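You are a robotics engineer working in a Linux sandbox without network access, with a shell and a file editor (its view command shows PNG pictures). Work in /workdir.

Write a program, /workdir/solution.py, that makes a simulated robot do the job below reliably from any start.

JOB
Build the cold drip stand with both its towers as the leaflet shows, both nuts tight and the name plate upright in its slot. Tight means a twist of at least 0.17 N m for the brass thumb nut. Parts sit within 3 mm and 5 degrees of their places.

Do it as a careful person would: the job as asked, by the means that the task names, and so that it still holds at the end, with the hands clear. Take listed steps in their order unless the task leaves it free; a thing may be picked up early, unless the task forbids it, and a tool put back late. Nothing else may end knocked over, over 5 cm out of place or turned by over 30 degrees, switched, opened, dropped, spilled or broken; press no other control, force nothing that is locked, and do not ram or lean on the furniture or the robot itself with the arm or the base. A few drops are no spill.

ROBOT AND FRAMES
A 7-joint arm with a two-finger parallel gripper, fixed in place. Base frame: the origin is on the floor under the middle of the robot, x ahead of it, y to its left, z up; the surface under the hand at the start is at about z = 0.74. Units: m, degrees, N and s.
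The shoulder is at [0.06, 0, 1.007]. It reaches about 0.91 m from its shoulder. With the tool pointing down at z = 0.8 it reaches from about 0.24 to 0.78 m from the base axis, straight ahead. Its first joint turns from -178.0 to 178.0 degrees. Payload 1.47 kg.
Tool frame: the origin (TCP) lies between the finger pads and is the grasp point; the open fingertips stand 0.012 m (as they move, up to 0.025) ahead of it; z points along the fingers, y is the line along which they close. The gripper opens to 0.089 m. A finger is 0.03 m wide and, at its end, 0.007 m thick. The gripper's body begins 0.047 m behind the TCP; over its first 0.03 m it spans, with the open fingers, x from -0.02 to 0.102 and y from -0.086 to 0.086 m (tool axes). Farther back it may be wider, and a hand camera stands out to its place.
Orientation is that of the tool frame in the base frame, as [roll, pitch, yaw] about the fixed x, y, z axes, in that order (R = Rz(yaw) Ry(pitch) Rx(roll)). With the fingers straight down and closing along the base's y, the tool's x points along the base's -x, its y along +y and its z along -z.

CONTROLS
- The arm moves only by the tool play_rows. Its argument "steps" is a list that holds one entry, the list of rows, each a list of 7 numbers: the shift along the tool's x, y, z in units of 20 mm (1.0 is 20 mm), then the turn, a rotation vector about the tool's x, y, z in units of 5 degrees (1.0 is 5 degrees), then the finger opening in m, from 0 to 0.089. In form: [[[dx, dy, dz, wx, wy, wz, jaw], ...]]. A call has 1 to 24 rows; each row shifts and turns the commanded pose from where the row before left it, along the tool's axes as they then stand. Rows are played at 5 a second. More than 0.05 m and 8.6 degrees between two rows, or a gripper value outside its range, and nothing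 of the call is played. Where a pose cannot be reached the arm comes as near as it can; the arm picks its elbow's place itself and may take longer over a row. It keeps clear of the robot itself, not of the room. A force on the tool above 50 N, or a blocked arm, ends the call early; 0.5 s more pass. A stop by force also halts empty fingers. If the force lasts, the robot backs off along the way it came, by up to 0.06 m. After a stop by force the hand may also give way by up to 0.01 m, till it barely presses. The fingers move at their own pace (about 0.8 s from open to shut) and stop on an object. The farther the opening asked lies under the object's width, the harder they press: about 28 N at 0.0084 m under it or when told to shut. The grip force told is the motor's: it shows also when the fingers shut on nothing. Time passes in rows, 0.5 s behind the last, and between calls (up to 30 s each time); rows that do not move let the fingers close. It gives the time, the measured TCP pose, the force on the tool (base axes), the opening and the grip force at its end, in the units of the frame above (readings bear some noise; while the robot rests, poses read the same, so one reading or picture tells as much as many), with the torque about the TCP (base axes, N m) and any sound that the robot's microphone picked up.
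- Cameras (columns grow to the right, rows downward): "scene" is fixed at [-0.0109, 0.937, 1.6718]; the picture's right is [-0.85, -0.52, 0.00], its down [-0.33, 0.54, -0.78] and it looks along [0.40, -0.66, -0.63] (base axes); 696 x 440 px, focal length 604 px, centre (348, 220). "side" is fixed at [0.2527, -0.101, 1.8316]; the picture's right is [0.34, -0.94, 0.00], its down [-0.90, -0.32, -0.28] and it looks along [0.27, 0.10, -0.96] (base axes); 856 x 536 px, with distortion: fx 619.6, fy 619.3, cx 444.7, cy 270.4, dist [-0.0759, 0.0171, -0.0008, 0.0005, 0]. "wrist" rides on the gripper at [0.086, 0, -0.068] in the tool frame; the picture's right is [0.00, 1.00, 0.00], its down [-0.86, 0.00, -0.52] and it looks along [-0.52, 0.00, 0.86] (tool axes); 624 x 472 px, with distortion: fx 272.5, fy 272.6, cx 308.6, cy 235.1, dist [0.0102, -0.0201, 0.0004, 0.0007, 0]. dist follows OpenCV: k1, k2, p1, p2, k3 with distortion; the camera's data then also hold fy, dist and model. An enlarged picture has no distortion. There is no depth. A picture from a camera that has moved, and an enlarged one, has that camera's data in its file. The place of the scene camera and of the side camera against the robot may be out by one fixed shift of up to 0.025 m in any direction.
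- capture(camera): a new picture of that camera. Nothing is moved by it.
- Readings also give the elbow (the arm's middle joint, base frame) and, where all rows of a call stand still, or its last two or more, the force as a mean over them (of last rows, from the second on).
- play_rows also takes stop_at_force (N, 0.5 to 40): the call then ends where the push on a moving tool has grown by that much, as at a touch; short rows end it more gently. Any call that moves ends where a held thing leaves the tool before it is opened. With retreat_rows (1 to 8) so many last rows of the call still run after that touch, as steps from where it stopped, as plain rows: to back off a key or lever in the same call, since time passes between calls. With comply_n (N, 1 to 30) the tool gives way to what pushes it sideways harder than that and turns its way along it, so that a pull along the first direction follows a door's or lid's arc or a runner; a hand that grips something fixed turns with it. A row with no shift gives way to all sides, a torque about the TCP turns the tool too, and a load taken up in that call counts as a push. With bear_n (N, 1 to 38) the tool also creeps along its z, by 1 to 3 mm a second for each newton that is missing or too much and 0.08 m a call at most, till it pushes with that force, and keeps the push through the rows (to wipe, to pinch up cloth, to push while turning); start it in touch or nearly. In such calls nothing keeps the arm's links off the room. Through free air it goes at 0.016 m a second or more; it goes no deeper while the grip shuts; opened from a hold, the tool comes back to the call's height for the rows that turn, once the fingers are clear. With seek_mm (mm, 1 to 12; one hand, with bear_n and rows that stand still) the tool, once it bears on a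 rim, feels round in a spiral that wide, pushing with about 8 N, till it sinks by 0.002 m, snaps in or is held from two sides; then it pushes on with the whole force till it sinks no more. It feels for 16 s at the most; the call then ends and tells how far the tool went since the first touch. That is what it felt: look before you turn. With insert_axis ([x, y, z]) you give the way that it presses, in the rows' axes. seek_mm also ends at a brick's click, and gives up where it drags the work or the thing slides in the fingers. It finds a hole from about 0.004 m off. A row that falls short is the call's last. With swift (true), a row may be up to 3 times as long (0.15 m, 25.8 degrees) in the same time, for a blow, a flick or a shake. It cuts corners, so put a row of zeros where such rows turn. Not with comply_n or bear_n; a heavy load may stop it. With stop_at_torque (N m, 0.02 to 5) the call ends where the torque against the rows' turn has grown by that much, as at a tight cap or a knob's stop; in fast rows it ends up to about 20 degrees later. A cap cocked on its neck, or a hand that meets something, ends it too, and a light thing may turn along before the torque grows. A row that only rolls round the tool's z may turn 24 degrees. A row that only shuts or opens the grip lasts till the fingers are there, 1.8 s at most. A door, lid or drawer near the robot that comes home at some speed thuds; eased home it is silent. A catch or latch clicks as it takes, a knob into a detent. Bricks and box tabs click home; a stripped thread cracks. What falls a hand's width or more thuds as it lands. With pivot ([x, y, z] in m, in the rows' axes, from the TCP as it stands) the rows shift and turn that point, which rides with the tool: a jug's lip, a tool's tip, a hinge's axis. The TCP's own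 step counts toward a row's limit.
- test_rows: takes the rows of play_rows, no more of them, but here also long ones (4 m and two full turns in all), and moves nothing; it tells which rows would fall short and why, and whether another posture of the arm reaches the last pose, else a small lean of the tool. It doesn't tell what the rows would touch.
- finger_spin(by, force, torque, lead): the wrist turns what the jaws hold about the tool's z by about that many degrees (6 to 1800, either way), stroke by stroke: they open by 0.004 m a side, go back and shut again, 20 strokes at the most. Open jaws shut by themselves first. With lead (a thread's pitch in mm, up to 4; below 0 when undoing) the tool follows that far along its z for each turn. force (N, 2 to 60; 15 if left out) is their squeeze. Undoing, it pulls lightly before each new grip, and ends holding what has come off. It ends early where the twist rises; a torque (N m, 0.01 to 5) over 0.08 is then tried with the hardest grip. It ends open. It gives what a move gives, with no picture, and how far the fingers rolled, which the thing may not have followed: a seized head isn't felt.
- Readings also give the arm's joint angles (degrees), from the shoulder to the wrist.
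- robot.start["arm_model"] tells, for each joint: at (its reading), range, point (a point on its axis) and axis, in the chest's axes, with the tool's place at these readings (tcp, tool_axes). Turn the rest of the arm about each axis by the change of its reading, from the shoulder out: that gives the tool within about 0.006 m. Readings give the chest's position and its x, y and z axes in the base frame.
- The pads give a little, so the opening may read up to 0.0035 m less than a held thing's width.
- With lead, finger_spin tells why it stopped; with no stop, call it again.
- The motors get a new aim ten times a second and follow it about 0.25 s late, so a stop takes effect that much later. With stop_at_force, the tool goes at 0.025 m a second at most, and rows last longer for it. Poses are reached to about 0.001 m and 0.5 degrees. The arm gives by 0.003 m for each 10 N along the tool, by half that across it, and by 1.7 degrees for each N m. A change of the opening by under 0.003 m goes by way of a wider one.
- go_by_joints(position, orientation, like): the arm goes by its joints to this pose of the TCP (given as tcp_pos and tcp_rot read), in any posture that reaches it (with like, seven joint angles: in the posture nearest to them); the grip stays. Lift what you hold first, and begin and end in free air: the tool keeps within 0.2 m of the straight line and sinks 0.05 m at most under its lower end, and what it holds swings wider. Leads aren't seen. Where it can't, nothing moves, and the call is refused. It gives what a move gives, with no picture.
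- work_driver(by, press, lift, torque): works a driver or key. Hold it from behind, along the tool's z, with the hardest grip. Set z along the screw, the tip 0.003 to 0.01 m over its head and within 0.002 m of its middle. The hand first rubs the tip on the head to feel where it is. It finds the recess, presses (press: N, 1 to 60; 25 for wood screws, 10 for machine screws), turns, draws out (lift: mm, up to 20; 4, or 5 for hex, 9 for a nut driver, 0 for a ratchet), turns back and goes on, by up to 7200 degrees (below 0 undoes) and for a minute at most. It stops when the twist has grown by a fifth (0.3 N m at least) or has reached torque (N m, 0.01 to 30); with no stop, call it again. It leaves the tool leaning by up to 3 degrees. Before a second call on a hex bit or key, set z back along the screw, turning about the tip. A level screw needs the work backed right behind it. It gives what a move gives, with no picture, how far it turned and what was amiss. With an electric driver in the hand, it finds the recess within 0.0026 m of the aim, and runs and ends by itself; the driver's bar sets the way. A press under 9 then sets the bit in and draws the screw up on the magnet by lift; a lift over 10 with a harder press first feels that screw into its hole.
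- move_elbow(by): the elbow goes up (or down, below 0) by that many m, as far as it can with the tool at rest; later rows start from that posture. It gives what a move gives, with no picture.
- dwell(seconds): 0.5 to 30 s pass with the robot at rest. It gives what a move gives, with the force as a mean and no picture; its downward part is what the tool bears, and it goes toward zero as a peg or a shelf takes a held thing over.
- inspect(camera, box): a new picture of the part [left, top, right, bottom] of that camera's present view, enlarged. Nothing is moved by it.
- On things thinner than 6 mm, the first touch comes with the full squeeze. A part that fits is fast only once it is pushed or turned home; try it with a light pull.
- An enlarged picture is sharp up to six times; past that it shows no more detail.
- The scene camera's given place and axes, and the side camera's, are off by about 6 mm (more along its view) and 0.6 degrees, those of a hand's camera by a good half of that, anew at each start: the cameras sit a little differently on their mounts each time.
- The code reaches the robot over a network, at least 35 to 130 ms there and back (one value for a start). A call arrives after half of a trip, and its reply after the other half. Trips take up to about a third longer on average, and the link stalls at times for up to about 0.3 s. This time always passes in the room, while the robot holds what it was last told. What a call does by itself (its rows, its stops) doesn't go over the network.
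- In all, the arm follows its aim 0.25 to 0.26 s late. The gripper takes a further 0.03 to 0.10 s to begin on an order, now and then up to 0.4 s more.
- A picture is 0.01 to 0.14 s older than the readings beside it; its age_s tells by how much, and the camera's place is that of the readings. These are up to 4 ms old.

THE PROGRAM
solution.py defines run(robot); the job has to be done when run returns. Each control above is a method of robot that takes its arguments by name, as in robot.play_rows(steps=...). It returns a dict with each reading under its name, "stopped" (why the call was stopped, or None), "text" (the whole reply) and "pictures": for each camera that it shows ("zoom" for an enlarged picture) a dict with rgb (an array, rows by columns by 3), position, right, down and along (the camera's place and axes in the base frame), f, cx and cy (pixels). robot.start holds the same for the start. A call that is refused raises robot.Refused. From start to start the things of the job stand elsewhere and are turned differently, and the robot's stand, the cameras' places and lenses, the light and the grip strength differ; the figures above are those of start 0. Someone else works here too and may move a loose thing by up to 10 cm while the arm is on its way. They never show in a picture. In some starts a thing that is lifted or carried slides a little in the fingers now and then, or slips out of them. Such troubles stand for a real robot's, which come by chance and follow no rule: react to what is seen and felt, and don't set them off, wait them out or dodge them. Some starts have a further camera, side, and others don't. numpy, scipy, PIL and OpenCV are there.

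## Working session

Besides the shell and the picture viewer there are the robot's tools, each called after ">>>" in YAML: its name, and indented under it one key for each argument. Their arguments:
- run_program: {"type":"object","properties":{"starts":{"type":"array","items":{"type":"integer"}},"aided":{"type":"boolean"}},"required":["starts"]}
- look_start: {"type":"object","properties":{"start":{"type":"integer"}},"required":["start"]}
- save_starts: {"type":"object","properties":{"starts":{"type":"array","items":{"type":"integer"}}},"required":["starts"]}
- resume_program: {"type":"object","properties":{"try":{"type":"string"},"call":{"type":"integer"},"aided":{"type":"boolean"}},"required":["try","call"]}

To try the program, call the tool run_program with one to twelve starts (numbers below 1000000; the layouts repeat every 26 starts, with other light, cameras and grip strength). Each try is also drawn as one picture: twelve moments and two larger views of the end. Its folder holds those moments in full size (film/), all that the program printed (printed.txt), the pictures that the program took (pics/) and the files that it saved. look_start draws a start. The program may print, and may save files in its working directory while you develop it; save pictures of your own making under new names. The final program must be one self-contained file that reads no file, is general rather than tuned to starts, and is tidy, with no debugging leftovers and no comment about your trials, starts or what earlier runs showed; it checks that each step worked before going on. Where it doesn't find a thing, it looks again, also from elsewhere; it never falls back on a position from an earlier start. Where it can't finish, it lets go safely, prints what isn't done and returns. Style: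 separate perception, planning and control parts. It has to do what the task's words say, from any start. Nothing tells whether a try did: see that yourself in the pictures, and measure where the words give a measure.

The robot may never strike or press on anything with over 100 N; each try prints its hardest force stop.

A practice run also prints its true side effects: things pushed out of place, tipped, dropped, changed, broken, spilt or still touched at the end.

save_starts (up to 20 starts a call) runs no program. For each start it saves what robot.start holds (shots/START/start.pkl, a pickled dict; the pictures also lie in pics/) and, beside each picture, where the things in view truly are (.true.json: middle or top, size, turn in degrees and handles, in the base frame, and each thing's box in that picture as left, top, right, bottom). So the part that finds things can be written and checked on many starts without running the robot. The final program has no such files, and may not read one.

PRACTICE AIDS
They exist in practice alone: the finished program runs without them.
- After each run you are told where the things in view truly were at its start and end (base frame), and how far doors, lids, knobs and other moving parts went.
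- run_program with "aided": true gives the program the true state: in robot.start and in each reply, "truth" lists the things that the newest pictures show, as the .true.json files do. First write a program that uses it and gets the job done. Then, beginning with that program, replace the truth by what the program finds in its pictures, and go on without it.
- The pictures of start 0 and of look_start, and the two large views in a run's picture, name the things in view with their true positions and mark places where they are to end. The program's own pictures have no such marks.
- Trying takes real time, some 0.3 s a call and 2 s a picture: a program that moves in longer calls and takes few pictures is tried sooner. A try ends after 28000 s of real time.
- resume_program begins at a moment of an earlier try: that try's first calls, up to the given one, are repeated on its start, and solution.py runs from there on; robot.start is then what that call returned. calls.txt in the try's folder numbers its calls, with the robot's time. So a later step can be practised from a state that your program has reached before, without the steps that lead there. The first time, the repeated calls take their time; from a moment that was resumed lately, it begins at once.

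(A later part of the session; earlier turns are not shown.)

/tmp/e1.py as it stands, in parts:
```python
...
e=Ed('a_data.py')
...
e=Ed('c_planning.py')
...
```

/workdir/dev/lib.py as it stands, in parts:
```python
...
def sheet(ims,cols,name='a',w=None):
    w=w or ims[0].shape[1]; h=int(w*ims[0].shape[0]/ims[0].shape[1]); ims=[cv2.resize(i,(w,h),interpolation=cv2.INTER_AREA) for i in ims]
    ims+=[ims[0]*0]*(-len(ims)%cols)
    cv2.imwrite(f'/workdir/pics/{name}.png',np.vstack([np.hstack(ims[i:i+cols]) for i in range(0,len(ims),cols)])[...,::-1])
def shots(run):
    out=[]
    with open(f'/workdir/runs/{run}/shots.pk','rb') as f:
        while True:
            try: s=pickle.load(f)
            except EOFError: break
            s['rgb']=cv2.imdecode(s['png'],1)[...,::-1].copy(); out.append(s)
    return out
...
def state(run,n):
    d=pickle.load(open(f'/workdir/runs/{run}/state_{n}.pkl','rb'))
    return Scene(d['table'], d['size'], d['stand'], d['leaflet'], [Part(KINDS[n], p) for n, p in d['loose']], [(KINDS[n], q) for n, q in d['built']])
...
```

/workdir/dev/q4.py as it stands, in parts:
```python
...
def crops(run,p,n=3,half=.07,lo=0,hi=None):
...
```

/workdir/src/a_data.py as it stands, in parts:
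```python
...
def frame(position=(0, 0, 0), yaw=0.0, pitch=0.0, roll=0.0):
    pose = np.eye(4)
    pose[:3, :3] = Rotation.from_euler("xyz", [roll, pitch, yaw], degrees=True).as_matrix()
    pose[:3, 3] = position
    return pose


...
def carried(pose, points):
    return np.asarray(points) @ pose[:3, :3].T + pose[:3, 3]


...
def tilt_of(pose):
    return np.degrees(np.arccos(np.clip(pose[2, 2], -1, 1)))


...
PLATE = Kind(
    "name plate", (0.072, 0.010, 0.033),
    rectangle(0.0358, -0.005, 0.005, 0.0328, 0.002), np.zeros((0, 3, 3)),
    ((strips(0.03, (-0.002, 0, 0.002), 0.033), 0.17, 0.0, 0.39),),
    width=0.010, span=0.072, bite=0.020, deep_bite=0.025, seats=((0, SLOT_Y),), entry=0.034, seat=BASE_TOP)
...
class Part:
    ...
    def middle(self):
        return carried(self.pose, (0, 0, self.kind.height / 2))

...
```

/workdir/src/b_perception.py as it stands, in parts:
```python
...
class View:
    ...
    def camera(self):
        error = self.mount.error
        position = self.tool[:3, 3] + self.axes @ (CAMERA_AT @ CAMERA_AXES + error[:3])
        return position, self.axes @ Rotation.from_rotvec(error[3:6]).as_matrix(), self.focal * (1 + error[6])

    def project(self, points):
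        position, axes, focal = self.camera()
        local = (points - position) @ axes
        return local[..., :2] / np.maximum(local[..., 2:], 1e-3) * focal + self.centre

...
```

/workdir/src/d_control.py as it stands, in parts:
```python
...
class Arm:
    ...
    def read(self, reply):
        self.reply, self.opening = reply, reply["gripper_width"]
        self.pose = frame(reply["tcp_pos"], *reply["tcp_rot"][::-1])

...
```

View /workdir/pics/a.png

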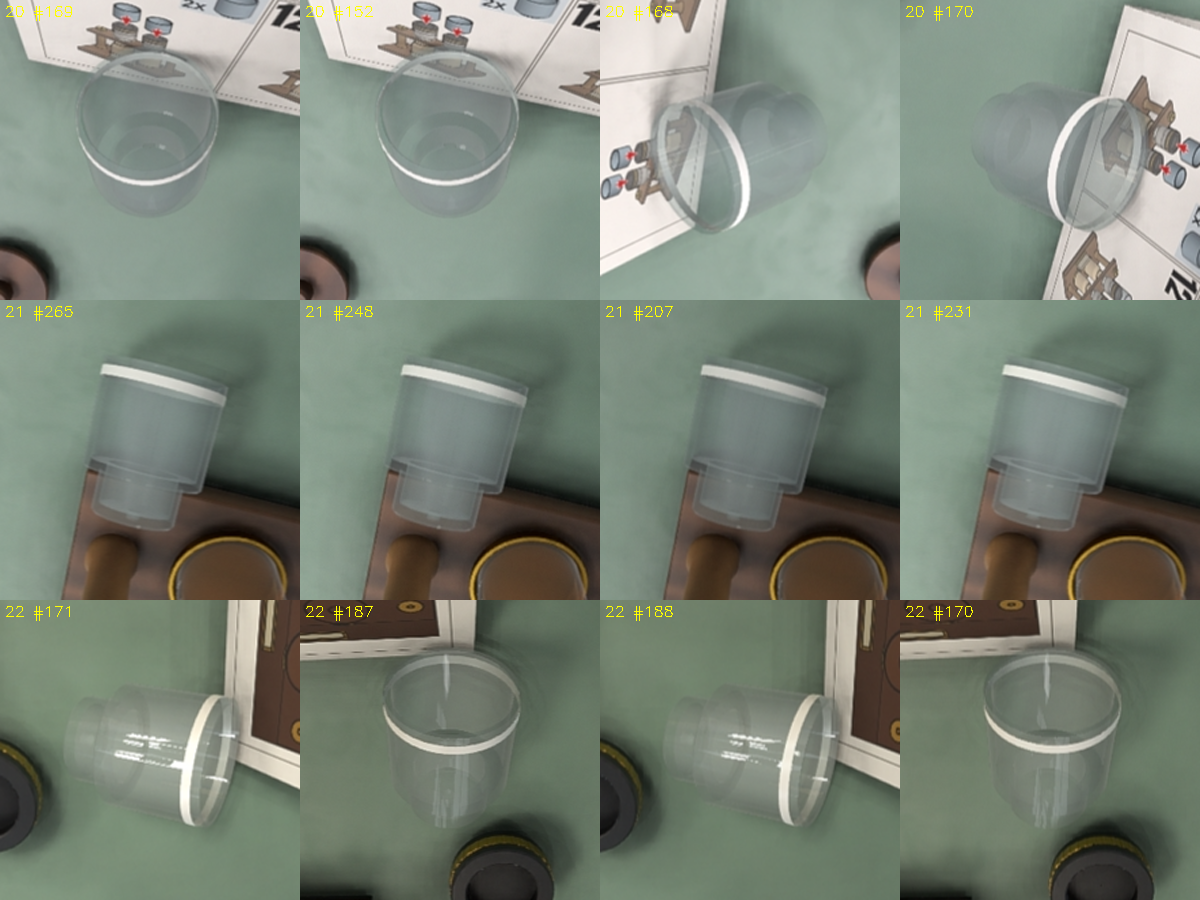

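```bash
cd /workdir; for s in 12 13 14 16 17 18 19 20 21 22 23 25; do echo -n "$s: "; grep "^stand " runs/025_start$s/printed.txt | sed 's/ mount.*//; s/stand //' | python3 -c "
import sys,re,numpy as np
v=np.array([[float(x) for x in re.findall(r'-?\d+\.?\d*(?:e-?\d+)?',l)] for l in sys.stdin]); a=np.radians(v[0,2]); R=np.array([[np.cos(a),-np.sin(a)],[np.sin(a),np.cos(a)]])
print(v[0].round(1),' '.join('(%.1f %.1f %.1f)'%(*((w[:2]-v[0,:2])@R),w[2]-v[0,2]) for w in v[1:]))"; done
grep -n "locate thumb" runs/025_start1[24]/printed.txt | cut -c1-140; grep -n -B1 "locate thumb.*colour [3-9]" runs/025_start1[24]/printed.txt | grep shot; grep -n "lying name plate" runs/025_start*/printed.txt | cut -c1-170
```

```text
12: [351.5 450.6 -45. ] (-0.0 -0.1 0.0) (0.1 0.0 -0.0) (-0.1 0.0 -0.0) (-0.1 0.1 -0.1) (-0.0 0.2 0.0) (-0.2 0.1 0.0) (-0.2 0.1 -0.0) (-0.2 0.0 -0.1) (-0.2 0.0 -0.0) (0.0 0.0 -0.1)
13: [457.7 344.6 -44.9] (0.1 -0.0 -0.0) (-0.0 -0.1 -0.0) (-0.0 -0.3 -0.0) (0.1 -0.1 0.0) (0.0 -0.1 0.0)
14: [467.1 120.2 -90. ] (-0.1 -0.1 0.0) (-0.1 -0.1 0.0) (-0.2 0.0 0.1) (-0.3 -0.0 0.1) (-0.5 -0.0 0.1) (-0.3 -0.0 0.1) (-0.3 -0.0 0.1)
16: [457.5 344.5 -45. ] (-0.1 -0.1 0.1)
17: [ 450.4 -422.3 -135. ] (0.0 -0.1 0.0) (-0.1 0.0 0.0) (-0.0 0.0 0.0) (-0.1 -0.0 -0.0) (-0.1 0.1 -0.0) (-0.0 0.1 0.0)
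18: [ 517.1 -329.7  -89.9] (-0.1 0.0 -0.0) (-0.0 0.0 -0.0) (-0.2 -0.1 0.0) (-0.1 -0.2 0.1) (-0.1 -0.0 0.1) (-0.1 -0.2 0.2) (-0.2 -0.1 0.1) (-0.2 -0.1 0.1) (-0.2 0.0 0.1) (-0.1 -0.2 0.2) (-0.1 -0.2 0.1) (-0.1 -0.6 0.4)
19: [493.  379.8 -45. ] (-0.0 -0.0 0.0) (-0.1 -2.0 0.0) (-0.2 -2.1 -0.1)
20: [457.2 344.1 -44.9] (-0.0 -0.1 -0.1) (-0.2 -1.0 0.5) (-0.2 -2.1 0.2) (-0.1 -2.5 -0.1) (-0.1 -2.1 0.1) (-0.1 -2.5 -0.3) (-0.0 -2.5 -0.2) (0.0 -2.4 -0.2)
21: [386.8 415.2 -45. ] (0.0 0.1 0.0) (0.0 0.0 0.0) (0.0 -0.0 0.0) (0.0 0.1 0.0) (0.0 -0.0 0.1) (0.0 -0.0 0.0) (0.1 0.1 0.0) (-0.2 -1.9 0.0) (-0.2 -1.7 0.1) (-0.1 -1.9 0.1)
22: [516.8 170.3 -90. ] (-0.0 -0.1 -0.0) (-0.1 -0.1 -0.0) (-0.2 -0.0 -0.0) (-0.2 -0.0 -0.0) (-0.1 -0.0 -0.0) (-0.1 0.0 0.0) (-0.1 0.1 0.0)
23: [422.4 379.7 -45. ] (-0.0 -0.1 0.0) (-0.0 0.1 -0.0) (0.0 -0.0 -0.0) (0.1 -0.0 -0.0) (-0.0 0.0 -0.0) (0.0 -2.0 -0.0) (0.1 -2.2 0.0) (-0.2 -2.2 0.0) (0.2 -2.3 -0.3) (0.2 -2.4 -0.2) (0.1 -2.5 -0.2)
25: [517.2  70.  -90. ] (0.2 0.1 0.0) (0.2 -0.1 -0.0) (0.2 -0.0 0.0) (0.1 0.0 -0.0) (0.1 0.0 0.0) (-0.1 -0.2 0.1) (-0.0 0.1 0.0) (-0.1 -0.0 0.1) (-0.1 -0.1 0.1) (-0.1 -0.2 0.1) (-0.1 -0.2 0.1)
runs/025_start12/printed.txt:63:    locate thumb nut [368.1 563.7] shift 0.7 score 0.79 colour 0.8
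runs/025_start12/printed.txt:135:    locate thumb nut [365.  561.1] shift 0.3 score 0.92 colour 1.2
runs/025_start12/printed.txt:511:    locate thumb nut [525.8 400.5] shift 0.6 score 0.94 colour 4.3
runs/025_start12/printed.txt:566:    locate thumb nut [525.7 400.7] shift 0.5 score 0.94 colour 4.3
runs/025_start12/printed.txt:621:    locate thumb nut [525.9 400.6] shift 0.8 score 0.94 colour 4.4
runs/025_start12/printed.txt:675:    locate thumb nut [524.9 400.8] shift 0.9 score 0.91 colour 0.6
runs/025_start12/printed.txt:695:    locate thumb nut [667.2 242.2] shift 0.3 score 0.89 colour 0.2
runs/025_start14/printed.txt:54:    locate thumb nut [463.6 309.8] shift 0.4 score 0.86 colour 0.9
runs/025_start14/printed.txt:128:    locate thumb nut [463.2 309.7] shift 0.2 score 0.84 colour 1.1
runs/025_start14/printed.txt:456:    locate thumb nut [442.4 324.5] shift 0.1 score 0.92 colour 2.2
runs/025_start14/printed.txt:480:    locate thumb nut [ 422.6 -163.3] shift 0.5 score 0.90 colour 0.4
runs/025_start14/printed.txt:547:    locate thumb nut [467.4 -83.7] shift 0.6 score 0.81 colour 0.8
runs/025_start14/printed.txt:620:    locate thumb nut [467.6 -83. ] shift 0.4 score 0.86 colour 0.9
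runs/025_start14/printed.txt:695:    locate thumb nut [463.9 -68.1] shift 1.5 score 0.94 colour 4.5
runs/025_start14/printed.txt:752:    locate thumb nut [463.8 -68.2] shift 1.7 score 0.89 colour 4.6
runs/025_start12/printed.txt-510-   shot 92
runs/025_start12/printed.txt-565-   shot 104
runs/025_start12/printed.txt-620-   shot 116
runs/025_start14/printed.txt-694-   shot 130
runs/025_start14/printed.txt-751-   shot 142
runs/025_start12/printed.txt:200:    lying name plate [164.8 518.3 756.2] bottom -0.7 hue 0.3 0.80/1 0.80/1 0.80/1 0.80/1 0.55/2 0.55/2 0.38/93
runs/025_start17/printed.txt:114:    lying name plate [ 611.2 -453.4  755.7] bottom -1.0 hue 0.2 0.88/1 0.88/1 0.88/1 0.88/1 0.40/2 0.40/2 0.28/91
runs/025_start21/printed.txt:118:    lying name plate [179.4 558.2 755.6] bottom -1.0 hue 0.2 0.85/0 0.85/0 0.85/0 0.85/0 0.50/1 0.50/1 0.32/93
runs/025_start21/printed.txt:278:    lying name plate [221.  521.8 755.8] bottom -0.8 hue 0.2 0.85/0 0.85/0 0.84/0 0.84/0 0.84/0 0.84/0 0.31/85
runs/025_start25/printed.txt:131:    lying name plate [377.1  70.6 745. ] bottom -0.5 hue 0.3 0.92/91 0.92/91 0.92/91 0.90/88 0.89/88 0.75/90 0.46/3
runs/025_start25/printed.txt:209:    lying name plate [413.   13.9 744.9] bottom -0.4 hue 0.2 0.90/91 0.90/91 0.90/91 0.89/89 0.89/89 0.75/92 0.40/1
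runs/025_start25/printed.txt:309:    lying name plate [411.4 243.7 745.5] bottom -0.6 hue 0.4 0.89/93 0.87/94 0.87/94 0.87/94 0.84/88 0.74/92 0.40/4
```

```bash
cd /workdir; cat > dev/q5.py <<'E'
exec(open('/workdir/dev/q4.py').read().split("if __name__")[0])
def near(run,line,n=3):
    L=open(f'/workdir/runs/{run}/printed.txt').read().split('\n')[:line]
    return [int(l.split()[1]) for l in L if l.strip().startswith('shot')][-n:]
if __name__=='__main__':
    ims=[]
    for run,p,line in (('025_start12',(.165,.518,.756),200),('025_start17',(.611,-.453,.756),114)):
        k=near(run,line); ims+=crops(run,p,3,.055,k[0],k[-1]+1)
        ims.append(cv2.resize(shots(run)[92 if '12' in run else 0]['rgb'],(300,300)) if '12' in run else cv2.resize(shots('025_start14')[130]['rgb'],(300,300)))
    S=shots('025_start16'); k=[i for i,s in enumerate(S) if s['t']>277][0]
    ims+=crops('025_start16',(.534,.268,.87),4,.12,k)
    sheet(ims,4)
E
python3 dev/q5.py; sed -n 200,232p runs/025_start12/printed.txt | cut -c1-170
```

```text
    lying name plate [164.8 518.3 756.2] bottom -0.7 hue 0.3 0.80/1 0.80/1 0.80/1 0.80/1 0.55/2 0.55/2 0.38/93
    found spreader disc [510. 330.] 0.93 True
    found column [621. 375.] 0.93 True
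    found filter basket [524. 105.] 0.92 True
    found column [-62. 530.] 0.92 True
    found thumb nut [525. 401.] 0.91 True
    found tank lid [ 94. 638.] 0.91 True
    found filter basket [289. 642.] 0.91 True
    found shelf [233. 347.] 0.91 True
    found thumb nut [667. 242.] 0.89 True
    found tank lid [429. 260.] 0.88 True
    found drip valve [366. 210.] 0.85 True
    found drip valve [-99. 623.] 0.79 True
    found water tank [257. 761.] 0.77 True
    found carafe [177. 595.] 0.74 True
    found brew glass [695. 176.] 0.73 True
    found water tank [413. 113.] 0.72 True
    found carafe [541. 225.] 0.66 True
    found brew glass [ 64. 443.] 0.65 True
stock 20 missing []
== step 0 name plate t 277.8 cpu 53
  move name plate [165. 518. 773.] tilt 180 [   0.53   78.48 -141.68  -28.     -0.  ] -> [ 0.41  2.93 91.86 67.   -0.  ]
   _play2      t285 n9 [ 157.1  490.2 1140. ] err [-1.4  0.  -0. ] F [-0.4, -0.1, -0.1] w 88.9/0 J3 34 J7 -86  
    straighten [48.2, 7.8, 34.2, 80.5, -4.5, 93.1, -86.5] [76.0, 6.7, 3.3, 80.4, -0.4, 93.0, -89.4] 286.0
   _play2      t292 n24 [160.4 500.6 892.8] err [ 0.2 -1.  -1.2] F [-0.5, -0.7, 0.4] w 88.9/0 J3 -3 J7 4  
   _play2      t297 n24 [165.5 510.5 873.3] err [ 1.6 -2.1 -0.7] F [0.1, -0.6, -0.1] w 88.9/0 J3 -11 J7 72  
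   _play2      t300 n14 [168.7 516.8 809.1] err [ 3.3 -0.4 -1.9] F [0.0, 0.1, 0.5] w 88.9/0 J3 -8 J7 85  
   shot 43
    locate name plate [165.6 517.7] shift 0.8 score 0.75 colour 0.0
   _play2      t302 n2 [164.1 515.4 796.9] err [-2.  -1.4 -0.1] F [-0.2, 1.1, -0.1] w 88.9/0 J3 -7 J7 83  
   _play2      t303 n5 [166.5 517.8 770.3] err [0.4 1.  0.4] F [-0.1, -0.5, 0.1] w 88.9/0 J3 -4 J7 77  
   _play2      t305 n1 [166.6 517.6 770.3] err [0.2 0.1 0.1] F [-0.6, -1.0, -0.1] w 59.7/0 J3 -4 J7 77  
Looking again: the fingers didn't get hold of the name plate.
```

View /workdir/pics/a.png

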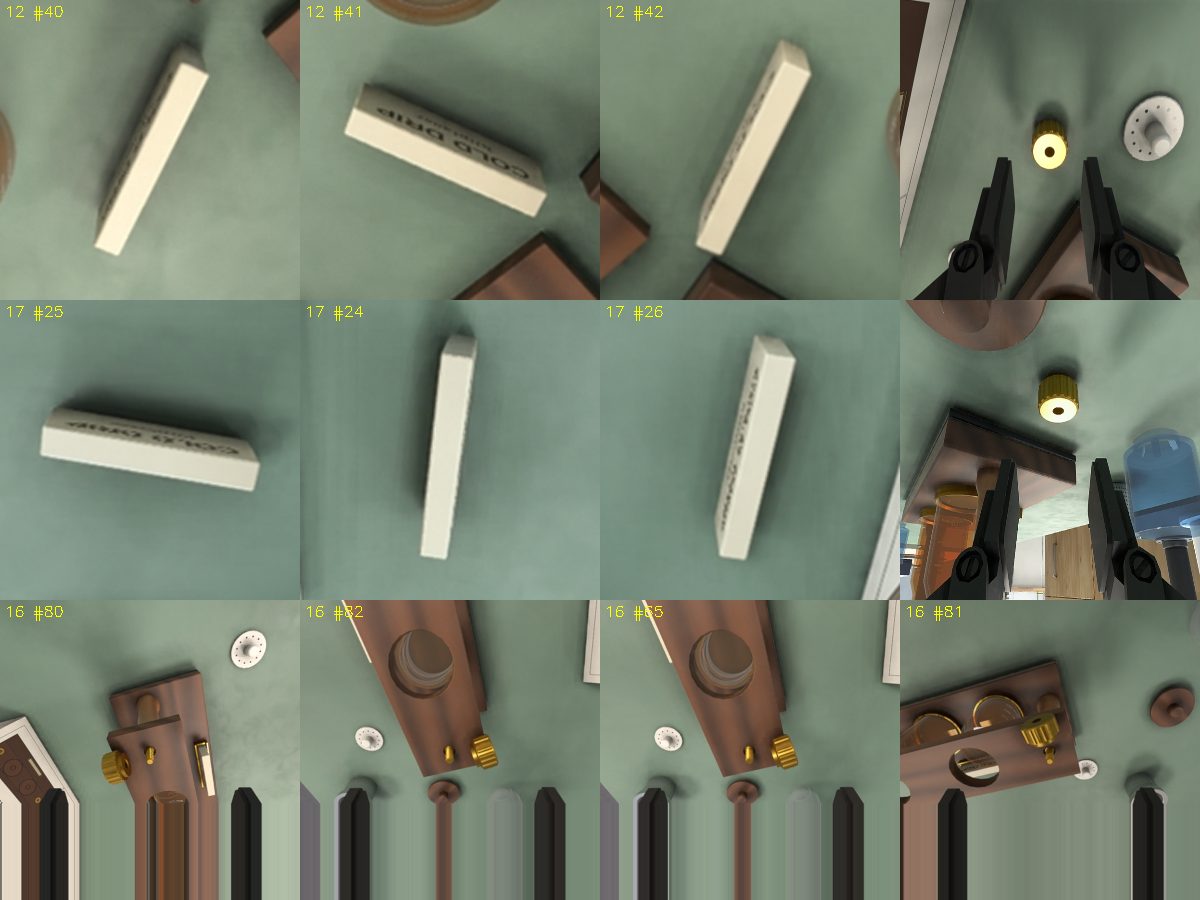

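```bash
cd /workdir; cat > dev/q6.py <<'E'
exec(open('/workdir/dev/q5.py').read().split("if __name__")[0])
def faces(run,P,lo,hi,n=2,top=.033):
    c=[]
    for i,s in list(enumerate(shots(run)))[lo:hi]:
        v=pv(s); e=carried(np.linalg.inv(P),v.camera()[0]); g=np.sign(e[1])
        px=v.project(carried(P,[(g*.042,g*.005,-.004),(-g*.042,g*.005,-.004),(g*.042,g*.005,.037),(-g*.042,g*.005,.037)]))
        h,w=s['rgb'].shape[:2]
        if (px>0).all() and (px<(w,h*.85)).all(): c.append((abs(e[1])/np.linalg.norm(e)**2*s['f'],i,s,px))
    out=[]
    for q,i,s,px in sorted(c,key=lambda x:-x[0])[:n]:
        im=cv2.warpPerspective(s['rgb'],cv2.getPerspectiveTransform(px.astype(np.float32),np.float32([(0,195),(400,195),(0,0),(400,0)])),(400,195),flags=cv2.INTER_CUBIC)
        cv2.putText(im,'%s #%d'%(run,i),(4,14),0,.45,(255,0,0)); out.append(im)
    return out+[np.zeros((195,400,3),np.uint8)]*(n-len(out))
if __name__=='__main__':
    ims=[]
    for run,a,b in (('025_start12','0','0r'),('025_start17','0','0r'),('025_start21','0','0r')):
        P0=[p for p in state(run,a).loose if p.kind is PLATE][0].pose
        P1=[p for p in state(run,b).loose if p.kind is PLATE][0]; print(run,tilt_of(P1.pose))
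        P1=frame((*P1.middle[:2],.74),np.degrees(np.arctan2(P1.pose[1,0],P1.pose[0,0])))
        S=shots(run); t0=[float(l.split(' t ')[1].split()[0]) for l in open(f'/workdir/runs/{run}/printed.txt') if l.startswith('DROP name')][0]
        k=[i for i,s in enumerate(S) if s['t']>t0][0]
        ims+=faces(run,P0,0,k,1)+faces(run,P1,k,k+15,2)
    sheet(ims,3)
E
python3 dev/q6.py
```

```text
Traceback (most recent call last):
  File "/workdir/dev/q6.py", line 1, in <module>
    exec(open('/workdir/dev/q5.py').read().split("if __name__")[0])
    ~~~~^^^^^^^^^^^^^^^^^^^^^^^^^^^^^^^^^^^^^^^^^^^^^^^^^^^^^^^^^^^
  File "<string>", line 1
    exec(open('/workdir/dev/q4.py').read().split("
                                                 ^
SyntaxError: unterminated string literal (detected at line 1)
```

View /workdir/pics/a.png

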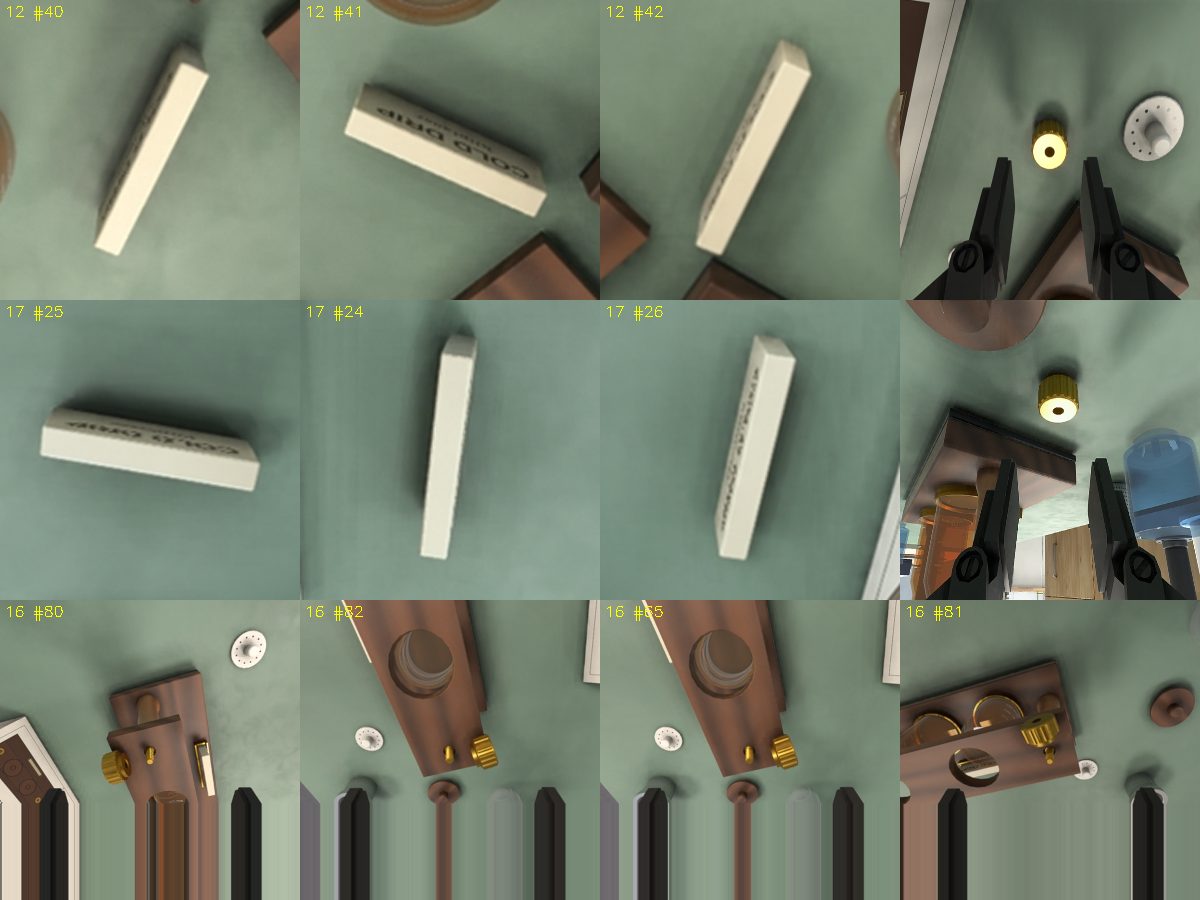

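```bash
cd /workdir; python3 - <<'E'
import re
a=open('dev/q4.py').read().split("if __name__")[0].split('\n',1)[1]
b=open('dev/q5.py').read().split('\n',1)[1].split("if __name__")[0]
c=open('dev/q6.py').read().split('\n',1)[1]
open('dev/lib.py','a').write(a+b+c.split("if __name__")[0])
open('dev/q6.py','w').write("exec(open('/workdir/dev/lib.py').read())\nif __name__"+c.split("if __name__")[1])
E
python3 dev/q6.py && echo ok
```

```text
Traceback (most recent call last):
  File "/workdir/dev/q6.py", line 5, in <module>
    P0=[p for p in state(run,a).loose if p.kind is PLATE][0].pose
                   ~~~~~^^^^^^^
  File "<string>", line 30, in state
FileNotFoundError: [Errno 2] No such file or directory: '/workdir/runs/025_start12/state_0.pkl'
```

```bash
cd /workdir; ls runs/025_start12 runs/025_start17 runs/025_start21| grep "state_0\|state_m[123]\.\|:"| tr '\n' ' '; grep -n "^== step 0\|^DROP name\|mishap m[1-4] " runs/025_start{12,17,21}/printed.txt
```

```text
runs/025_start12: state_0r.pkl state_0rr.pkl state_0rrr.pkl state_m1.pkl state_m2.pkl state_m3.pkl runs/025_start17: state_0.pkl state_0r.pkl state_0rr.pkl state_m1.pkl state_m2.pkl state_m3.pkl runs/025_start21: state_0.pkl state_0r.pkl state_0rr.pkl state_0rrr.pkl state_0rrrr.pkl state_m1.pkl state_m2.pkl state_m3.pkl runs/025_start12/printed.txt:70:!! mishap m1 t 86.2
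runs/025_start12/printed.txt:144:== step 0 name plate t 184.2 cpu 36
runs/025_start12/printed.txt:153:DROP name plate [196. 504. 873.] height 116 t 199 
runs/025_start12/printed.txt:156:!! mishap m2 t 200.5
runs/025_start12/printed.txt:220:== step 0 name plate t 277.8 cpu 53
runs/025_start12/printed.txt:233:!! mishap m3 t 304.6
runs/025_start12/printed.txt:288:== step 0 name plate t 362.7 cpu 65
runs/025_start12/printed.txt:363:!! mishap m4 t 459.4
runs/025_start17/printed.txt:61:== step 0 name plate t 73.5 cpu 19
runs/025_start17/printed.txt:70:DROP name plate [ 606. -449.  873.] height 116 t 85 
runs/025_start17/printed.txt:73:!! mishap m1 t 86.5
runs/025_start17/printed.txt:135:== step 0 name plate t 158.7 cpu 37
runs/025_start17/printed.txt:159:!! mishap m2 t 196.5
runs/025_start17/printed.txt:211:== step 0 name plate t 244.4 cpu 51
runs/025_start17/printed.txt:282:!! mishap m3 t 336.7
runs/025_start17/printed.txt:352:!! mishap m4 t 414.5
runs/025_start21/printed.txt:61:== step 0 name plate t 72.3 cpu 18
runs/025_start21/printed.txt:69:DROP name plate [221. 532. 873.] height 116 t 84 
runs/025_start21/printed.txt:72:!! mishap m1 t 85.2
runs/025_start21/printed.txt:136:== step 0 name plate t 160.1 cpu 34
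runs/025_start21/printed.txt:149:!! mishap m2 t 180.6
runs/025_start21/printed.txt:211:== step 0 name plate t 251.7 cpu 50
runs/025_start21/printed.txt:219:DROP name plate [219. 530. 873.] height 116 t 266 
runs/025_start21/printed.txt:222:!! mishap m3 t 267.1
runs/025_start21/printed.txt:286:== step 0 name plate t 340.6 cpu 64
runs/025_start21/printed.txt:298:!! mishap m4 t 356.2
runs/025_start21/printed.txt:362:== step 0 name plate t 428.3 cpu 77
```

```bash
cd /workdir; sed -i "s/('025_start12','0','0r')/('025_start12','0r','0rr')/" dev/q6.py; python3 dev/q6.py && echo ok; sed -n 233,300p runs/025_start12/printed.txt | grep -i "plate" | cut -c1-170;  sed -n 135,230p runs/025_start17/printed.txt | grep -i "plate\| w [0-9.]*/[12]" | cut -c1-170
```

```text
025_start12 180.0
025_start17 180.0
025_start21 179.99999914622634
ok
    found name plate [165. 518.] 0.95 True
== step 0 name plate t 362.7 cpu 65
    locate name plate [164.4 518.8] shift 1.1 score 0.99 colour 0.3
== step 0 name plate t 158.7 cpu 37
  move name plate [ 611. -454.  773.] tilt 180 [  0.71 -39.44 -18.86  15.    -0.  ] -> [  0.62 -19.84  90.03  15.    -0.  ]
    locate name plate [ 610.6 -453.5] shift 0.7 score 0.77 colour 0.0
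   _play2      t171 n1 [ 610.6 -454.   769.8] err [-0.  -0.2  0.5] F [0.3, 0.4, -0.5] w 72.7/27 J3 -0 J7 25  
   _play2      t173 n4 [ 610.2 -452.9  810.6] err [-0.4  1.   0.4] F [0.1, 0.7, -0.4] w 72.7/28 J3 -0 J7 25  
   _play2      t178 n24 [ 641.  -208.4  792.1] err [-0.4  1.3 -1.1] F [0.5, -0.3, -0.4] w 72.7/28 J3 34 J7 -88  
   _play2      t179 n1 [ 641.  -208.7  792.5] err [-0.4  1.  -0.7] F [0.1, 0.2, -0.7] w 72.7/28 J3 34 J7 -88  
   _play2      t181 n5 [ 642.1 -209.9  769.9] err [ 0.7 -0.2  5.7] F [0.7, -0.1, 0.7] w 72.7/28 J3 34 J7 -88 stopped in row 5: the force on the tool changed by as much as
  move name plate [ 642. -210.  773.] tilt 180 [  0.62 -19.89 -27.4  -15.    -0.  ] -> [  0.54   4.3  -91.21  65.    -0.  ]
    locate name plate [ 641.4 -209.6] shift 1.0 score 0.65 colour 0.0
Looking again: the fingers didn't get hold of the name plate.
    found name plate [ 642. -210.] 0.89 True
== step 0 name plate t 244.4 cpu 51
    locate name plate [ 642.7 -209.4] shift 0.7 score 0.94 colour 0.8
   _play2      t263 n1 [ 642.4 -209.8  778. ] err [-0.  -0.1  0.7] F [0.0, 0.2, -0.3] w 10.0/28 J3 15 J7 -1  
   _play2      t264 n4 [ 642.7 -209.5  818.9] err [0.3 0.2 1.3] F [0.3, -0.2, -0.2] w 10.0/28 J3 16 J7 -2  
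   _play2      t269 n21 [ 413.2 -383.9  833.7] err [ 1.7 -0.4 -0.3] F [-0.1, 0.4, -0.1] w 10.0/28 J3 18 J7 -86  
   _play2      t270 n2 [ 411.9 -384.8  824.6] err [ 0.7 -1.   0.2] F [0.9, -0.6, -0.7] w 10.0/28 J3 18 J7 -86  
   _play2      t271 n1 [ 410.3 -383.5  822.9] err [-0.9  0.3  0. ] F [0.1, 0.3, -1.0] w 10.0/28 J3 18 J7 -86  
   _play2      t272 n1 [ 411.5 -383.8  821.6] err [ 0.3 -0.   0.2] F [0.0, 0.0, 0.0] w 10.0/28 J3 18 J7 -86  
   _play2      t273 n5 [ 411.3 -383.9  808.8] err [-0.2 -0.1 11.4] F [-0.9, 0.1, 0.0] w 10.0/28 J3 17 J7 -86 stopped in row 5: the force on the tool changed by as much as
   _play2      t274 n2 [ 411.4 -383.7  808.8] err [ 0.1  0.2 11.4] F [-0.3, 0.8, -0.5] w 10.0/28 J3 17 J7 -86 stopped in row 2: the force on the tool changed by as much a
   _play2      t279 n3 [ 412.  -382.2  802.2] err [ 0.6  1.5 -6.6] F [0.1, 0.4, -0.1] w 10.0/28 J3 17 J7 -86 stopped in row 3: it sank and bears again, or is held from tw
```

View /workdir/pics/a.png

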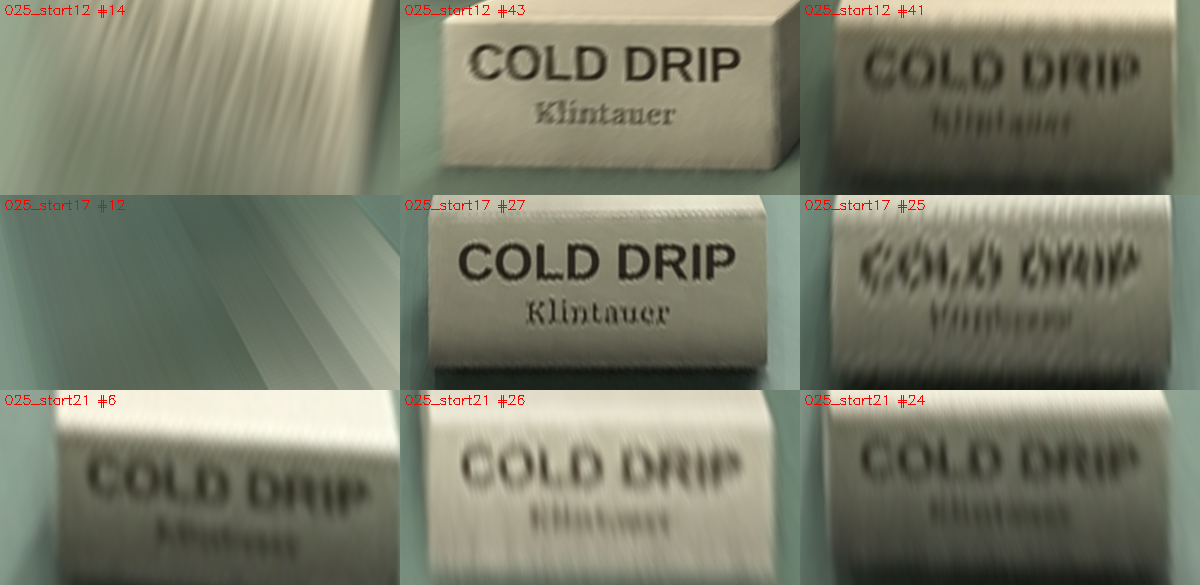

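```bash
cd /workdir; ls; wc -l src/*.py
```

```text
build.py
dev
mont.py
pics
runs
shots
solution.py
solution_v4.py
src
src_v1
src_v3
src_v4
start0
  448 src/a_data.py
  476 src/b_perception.py
  389 src/c_planning.py
  172 src/d_control.py
  371 src/e_job.py
 1856 total
```

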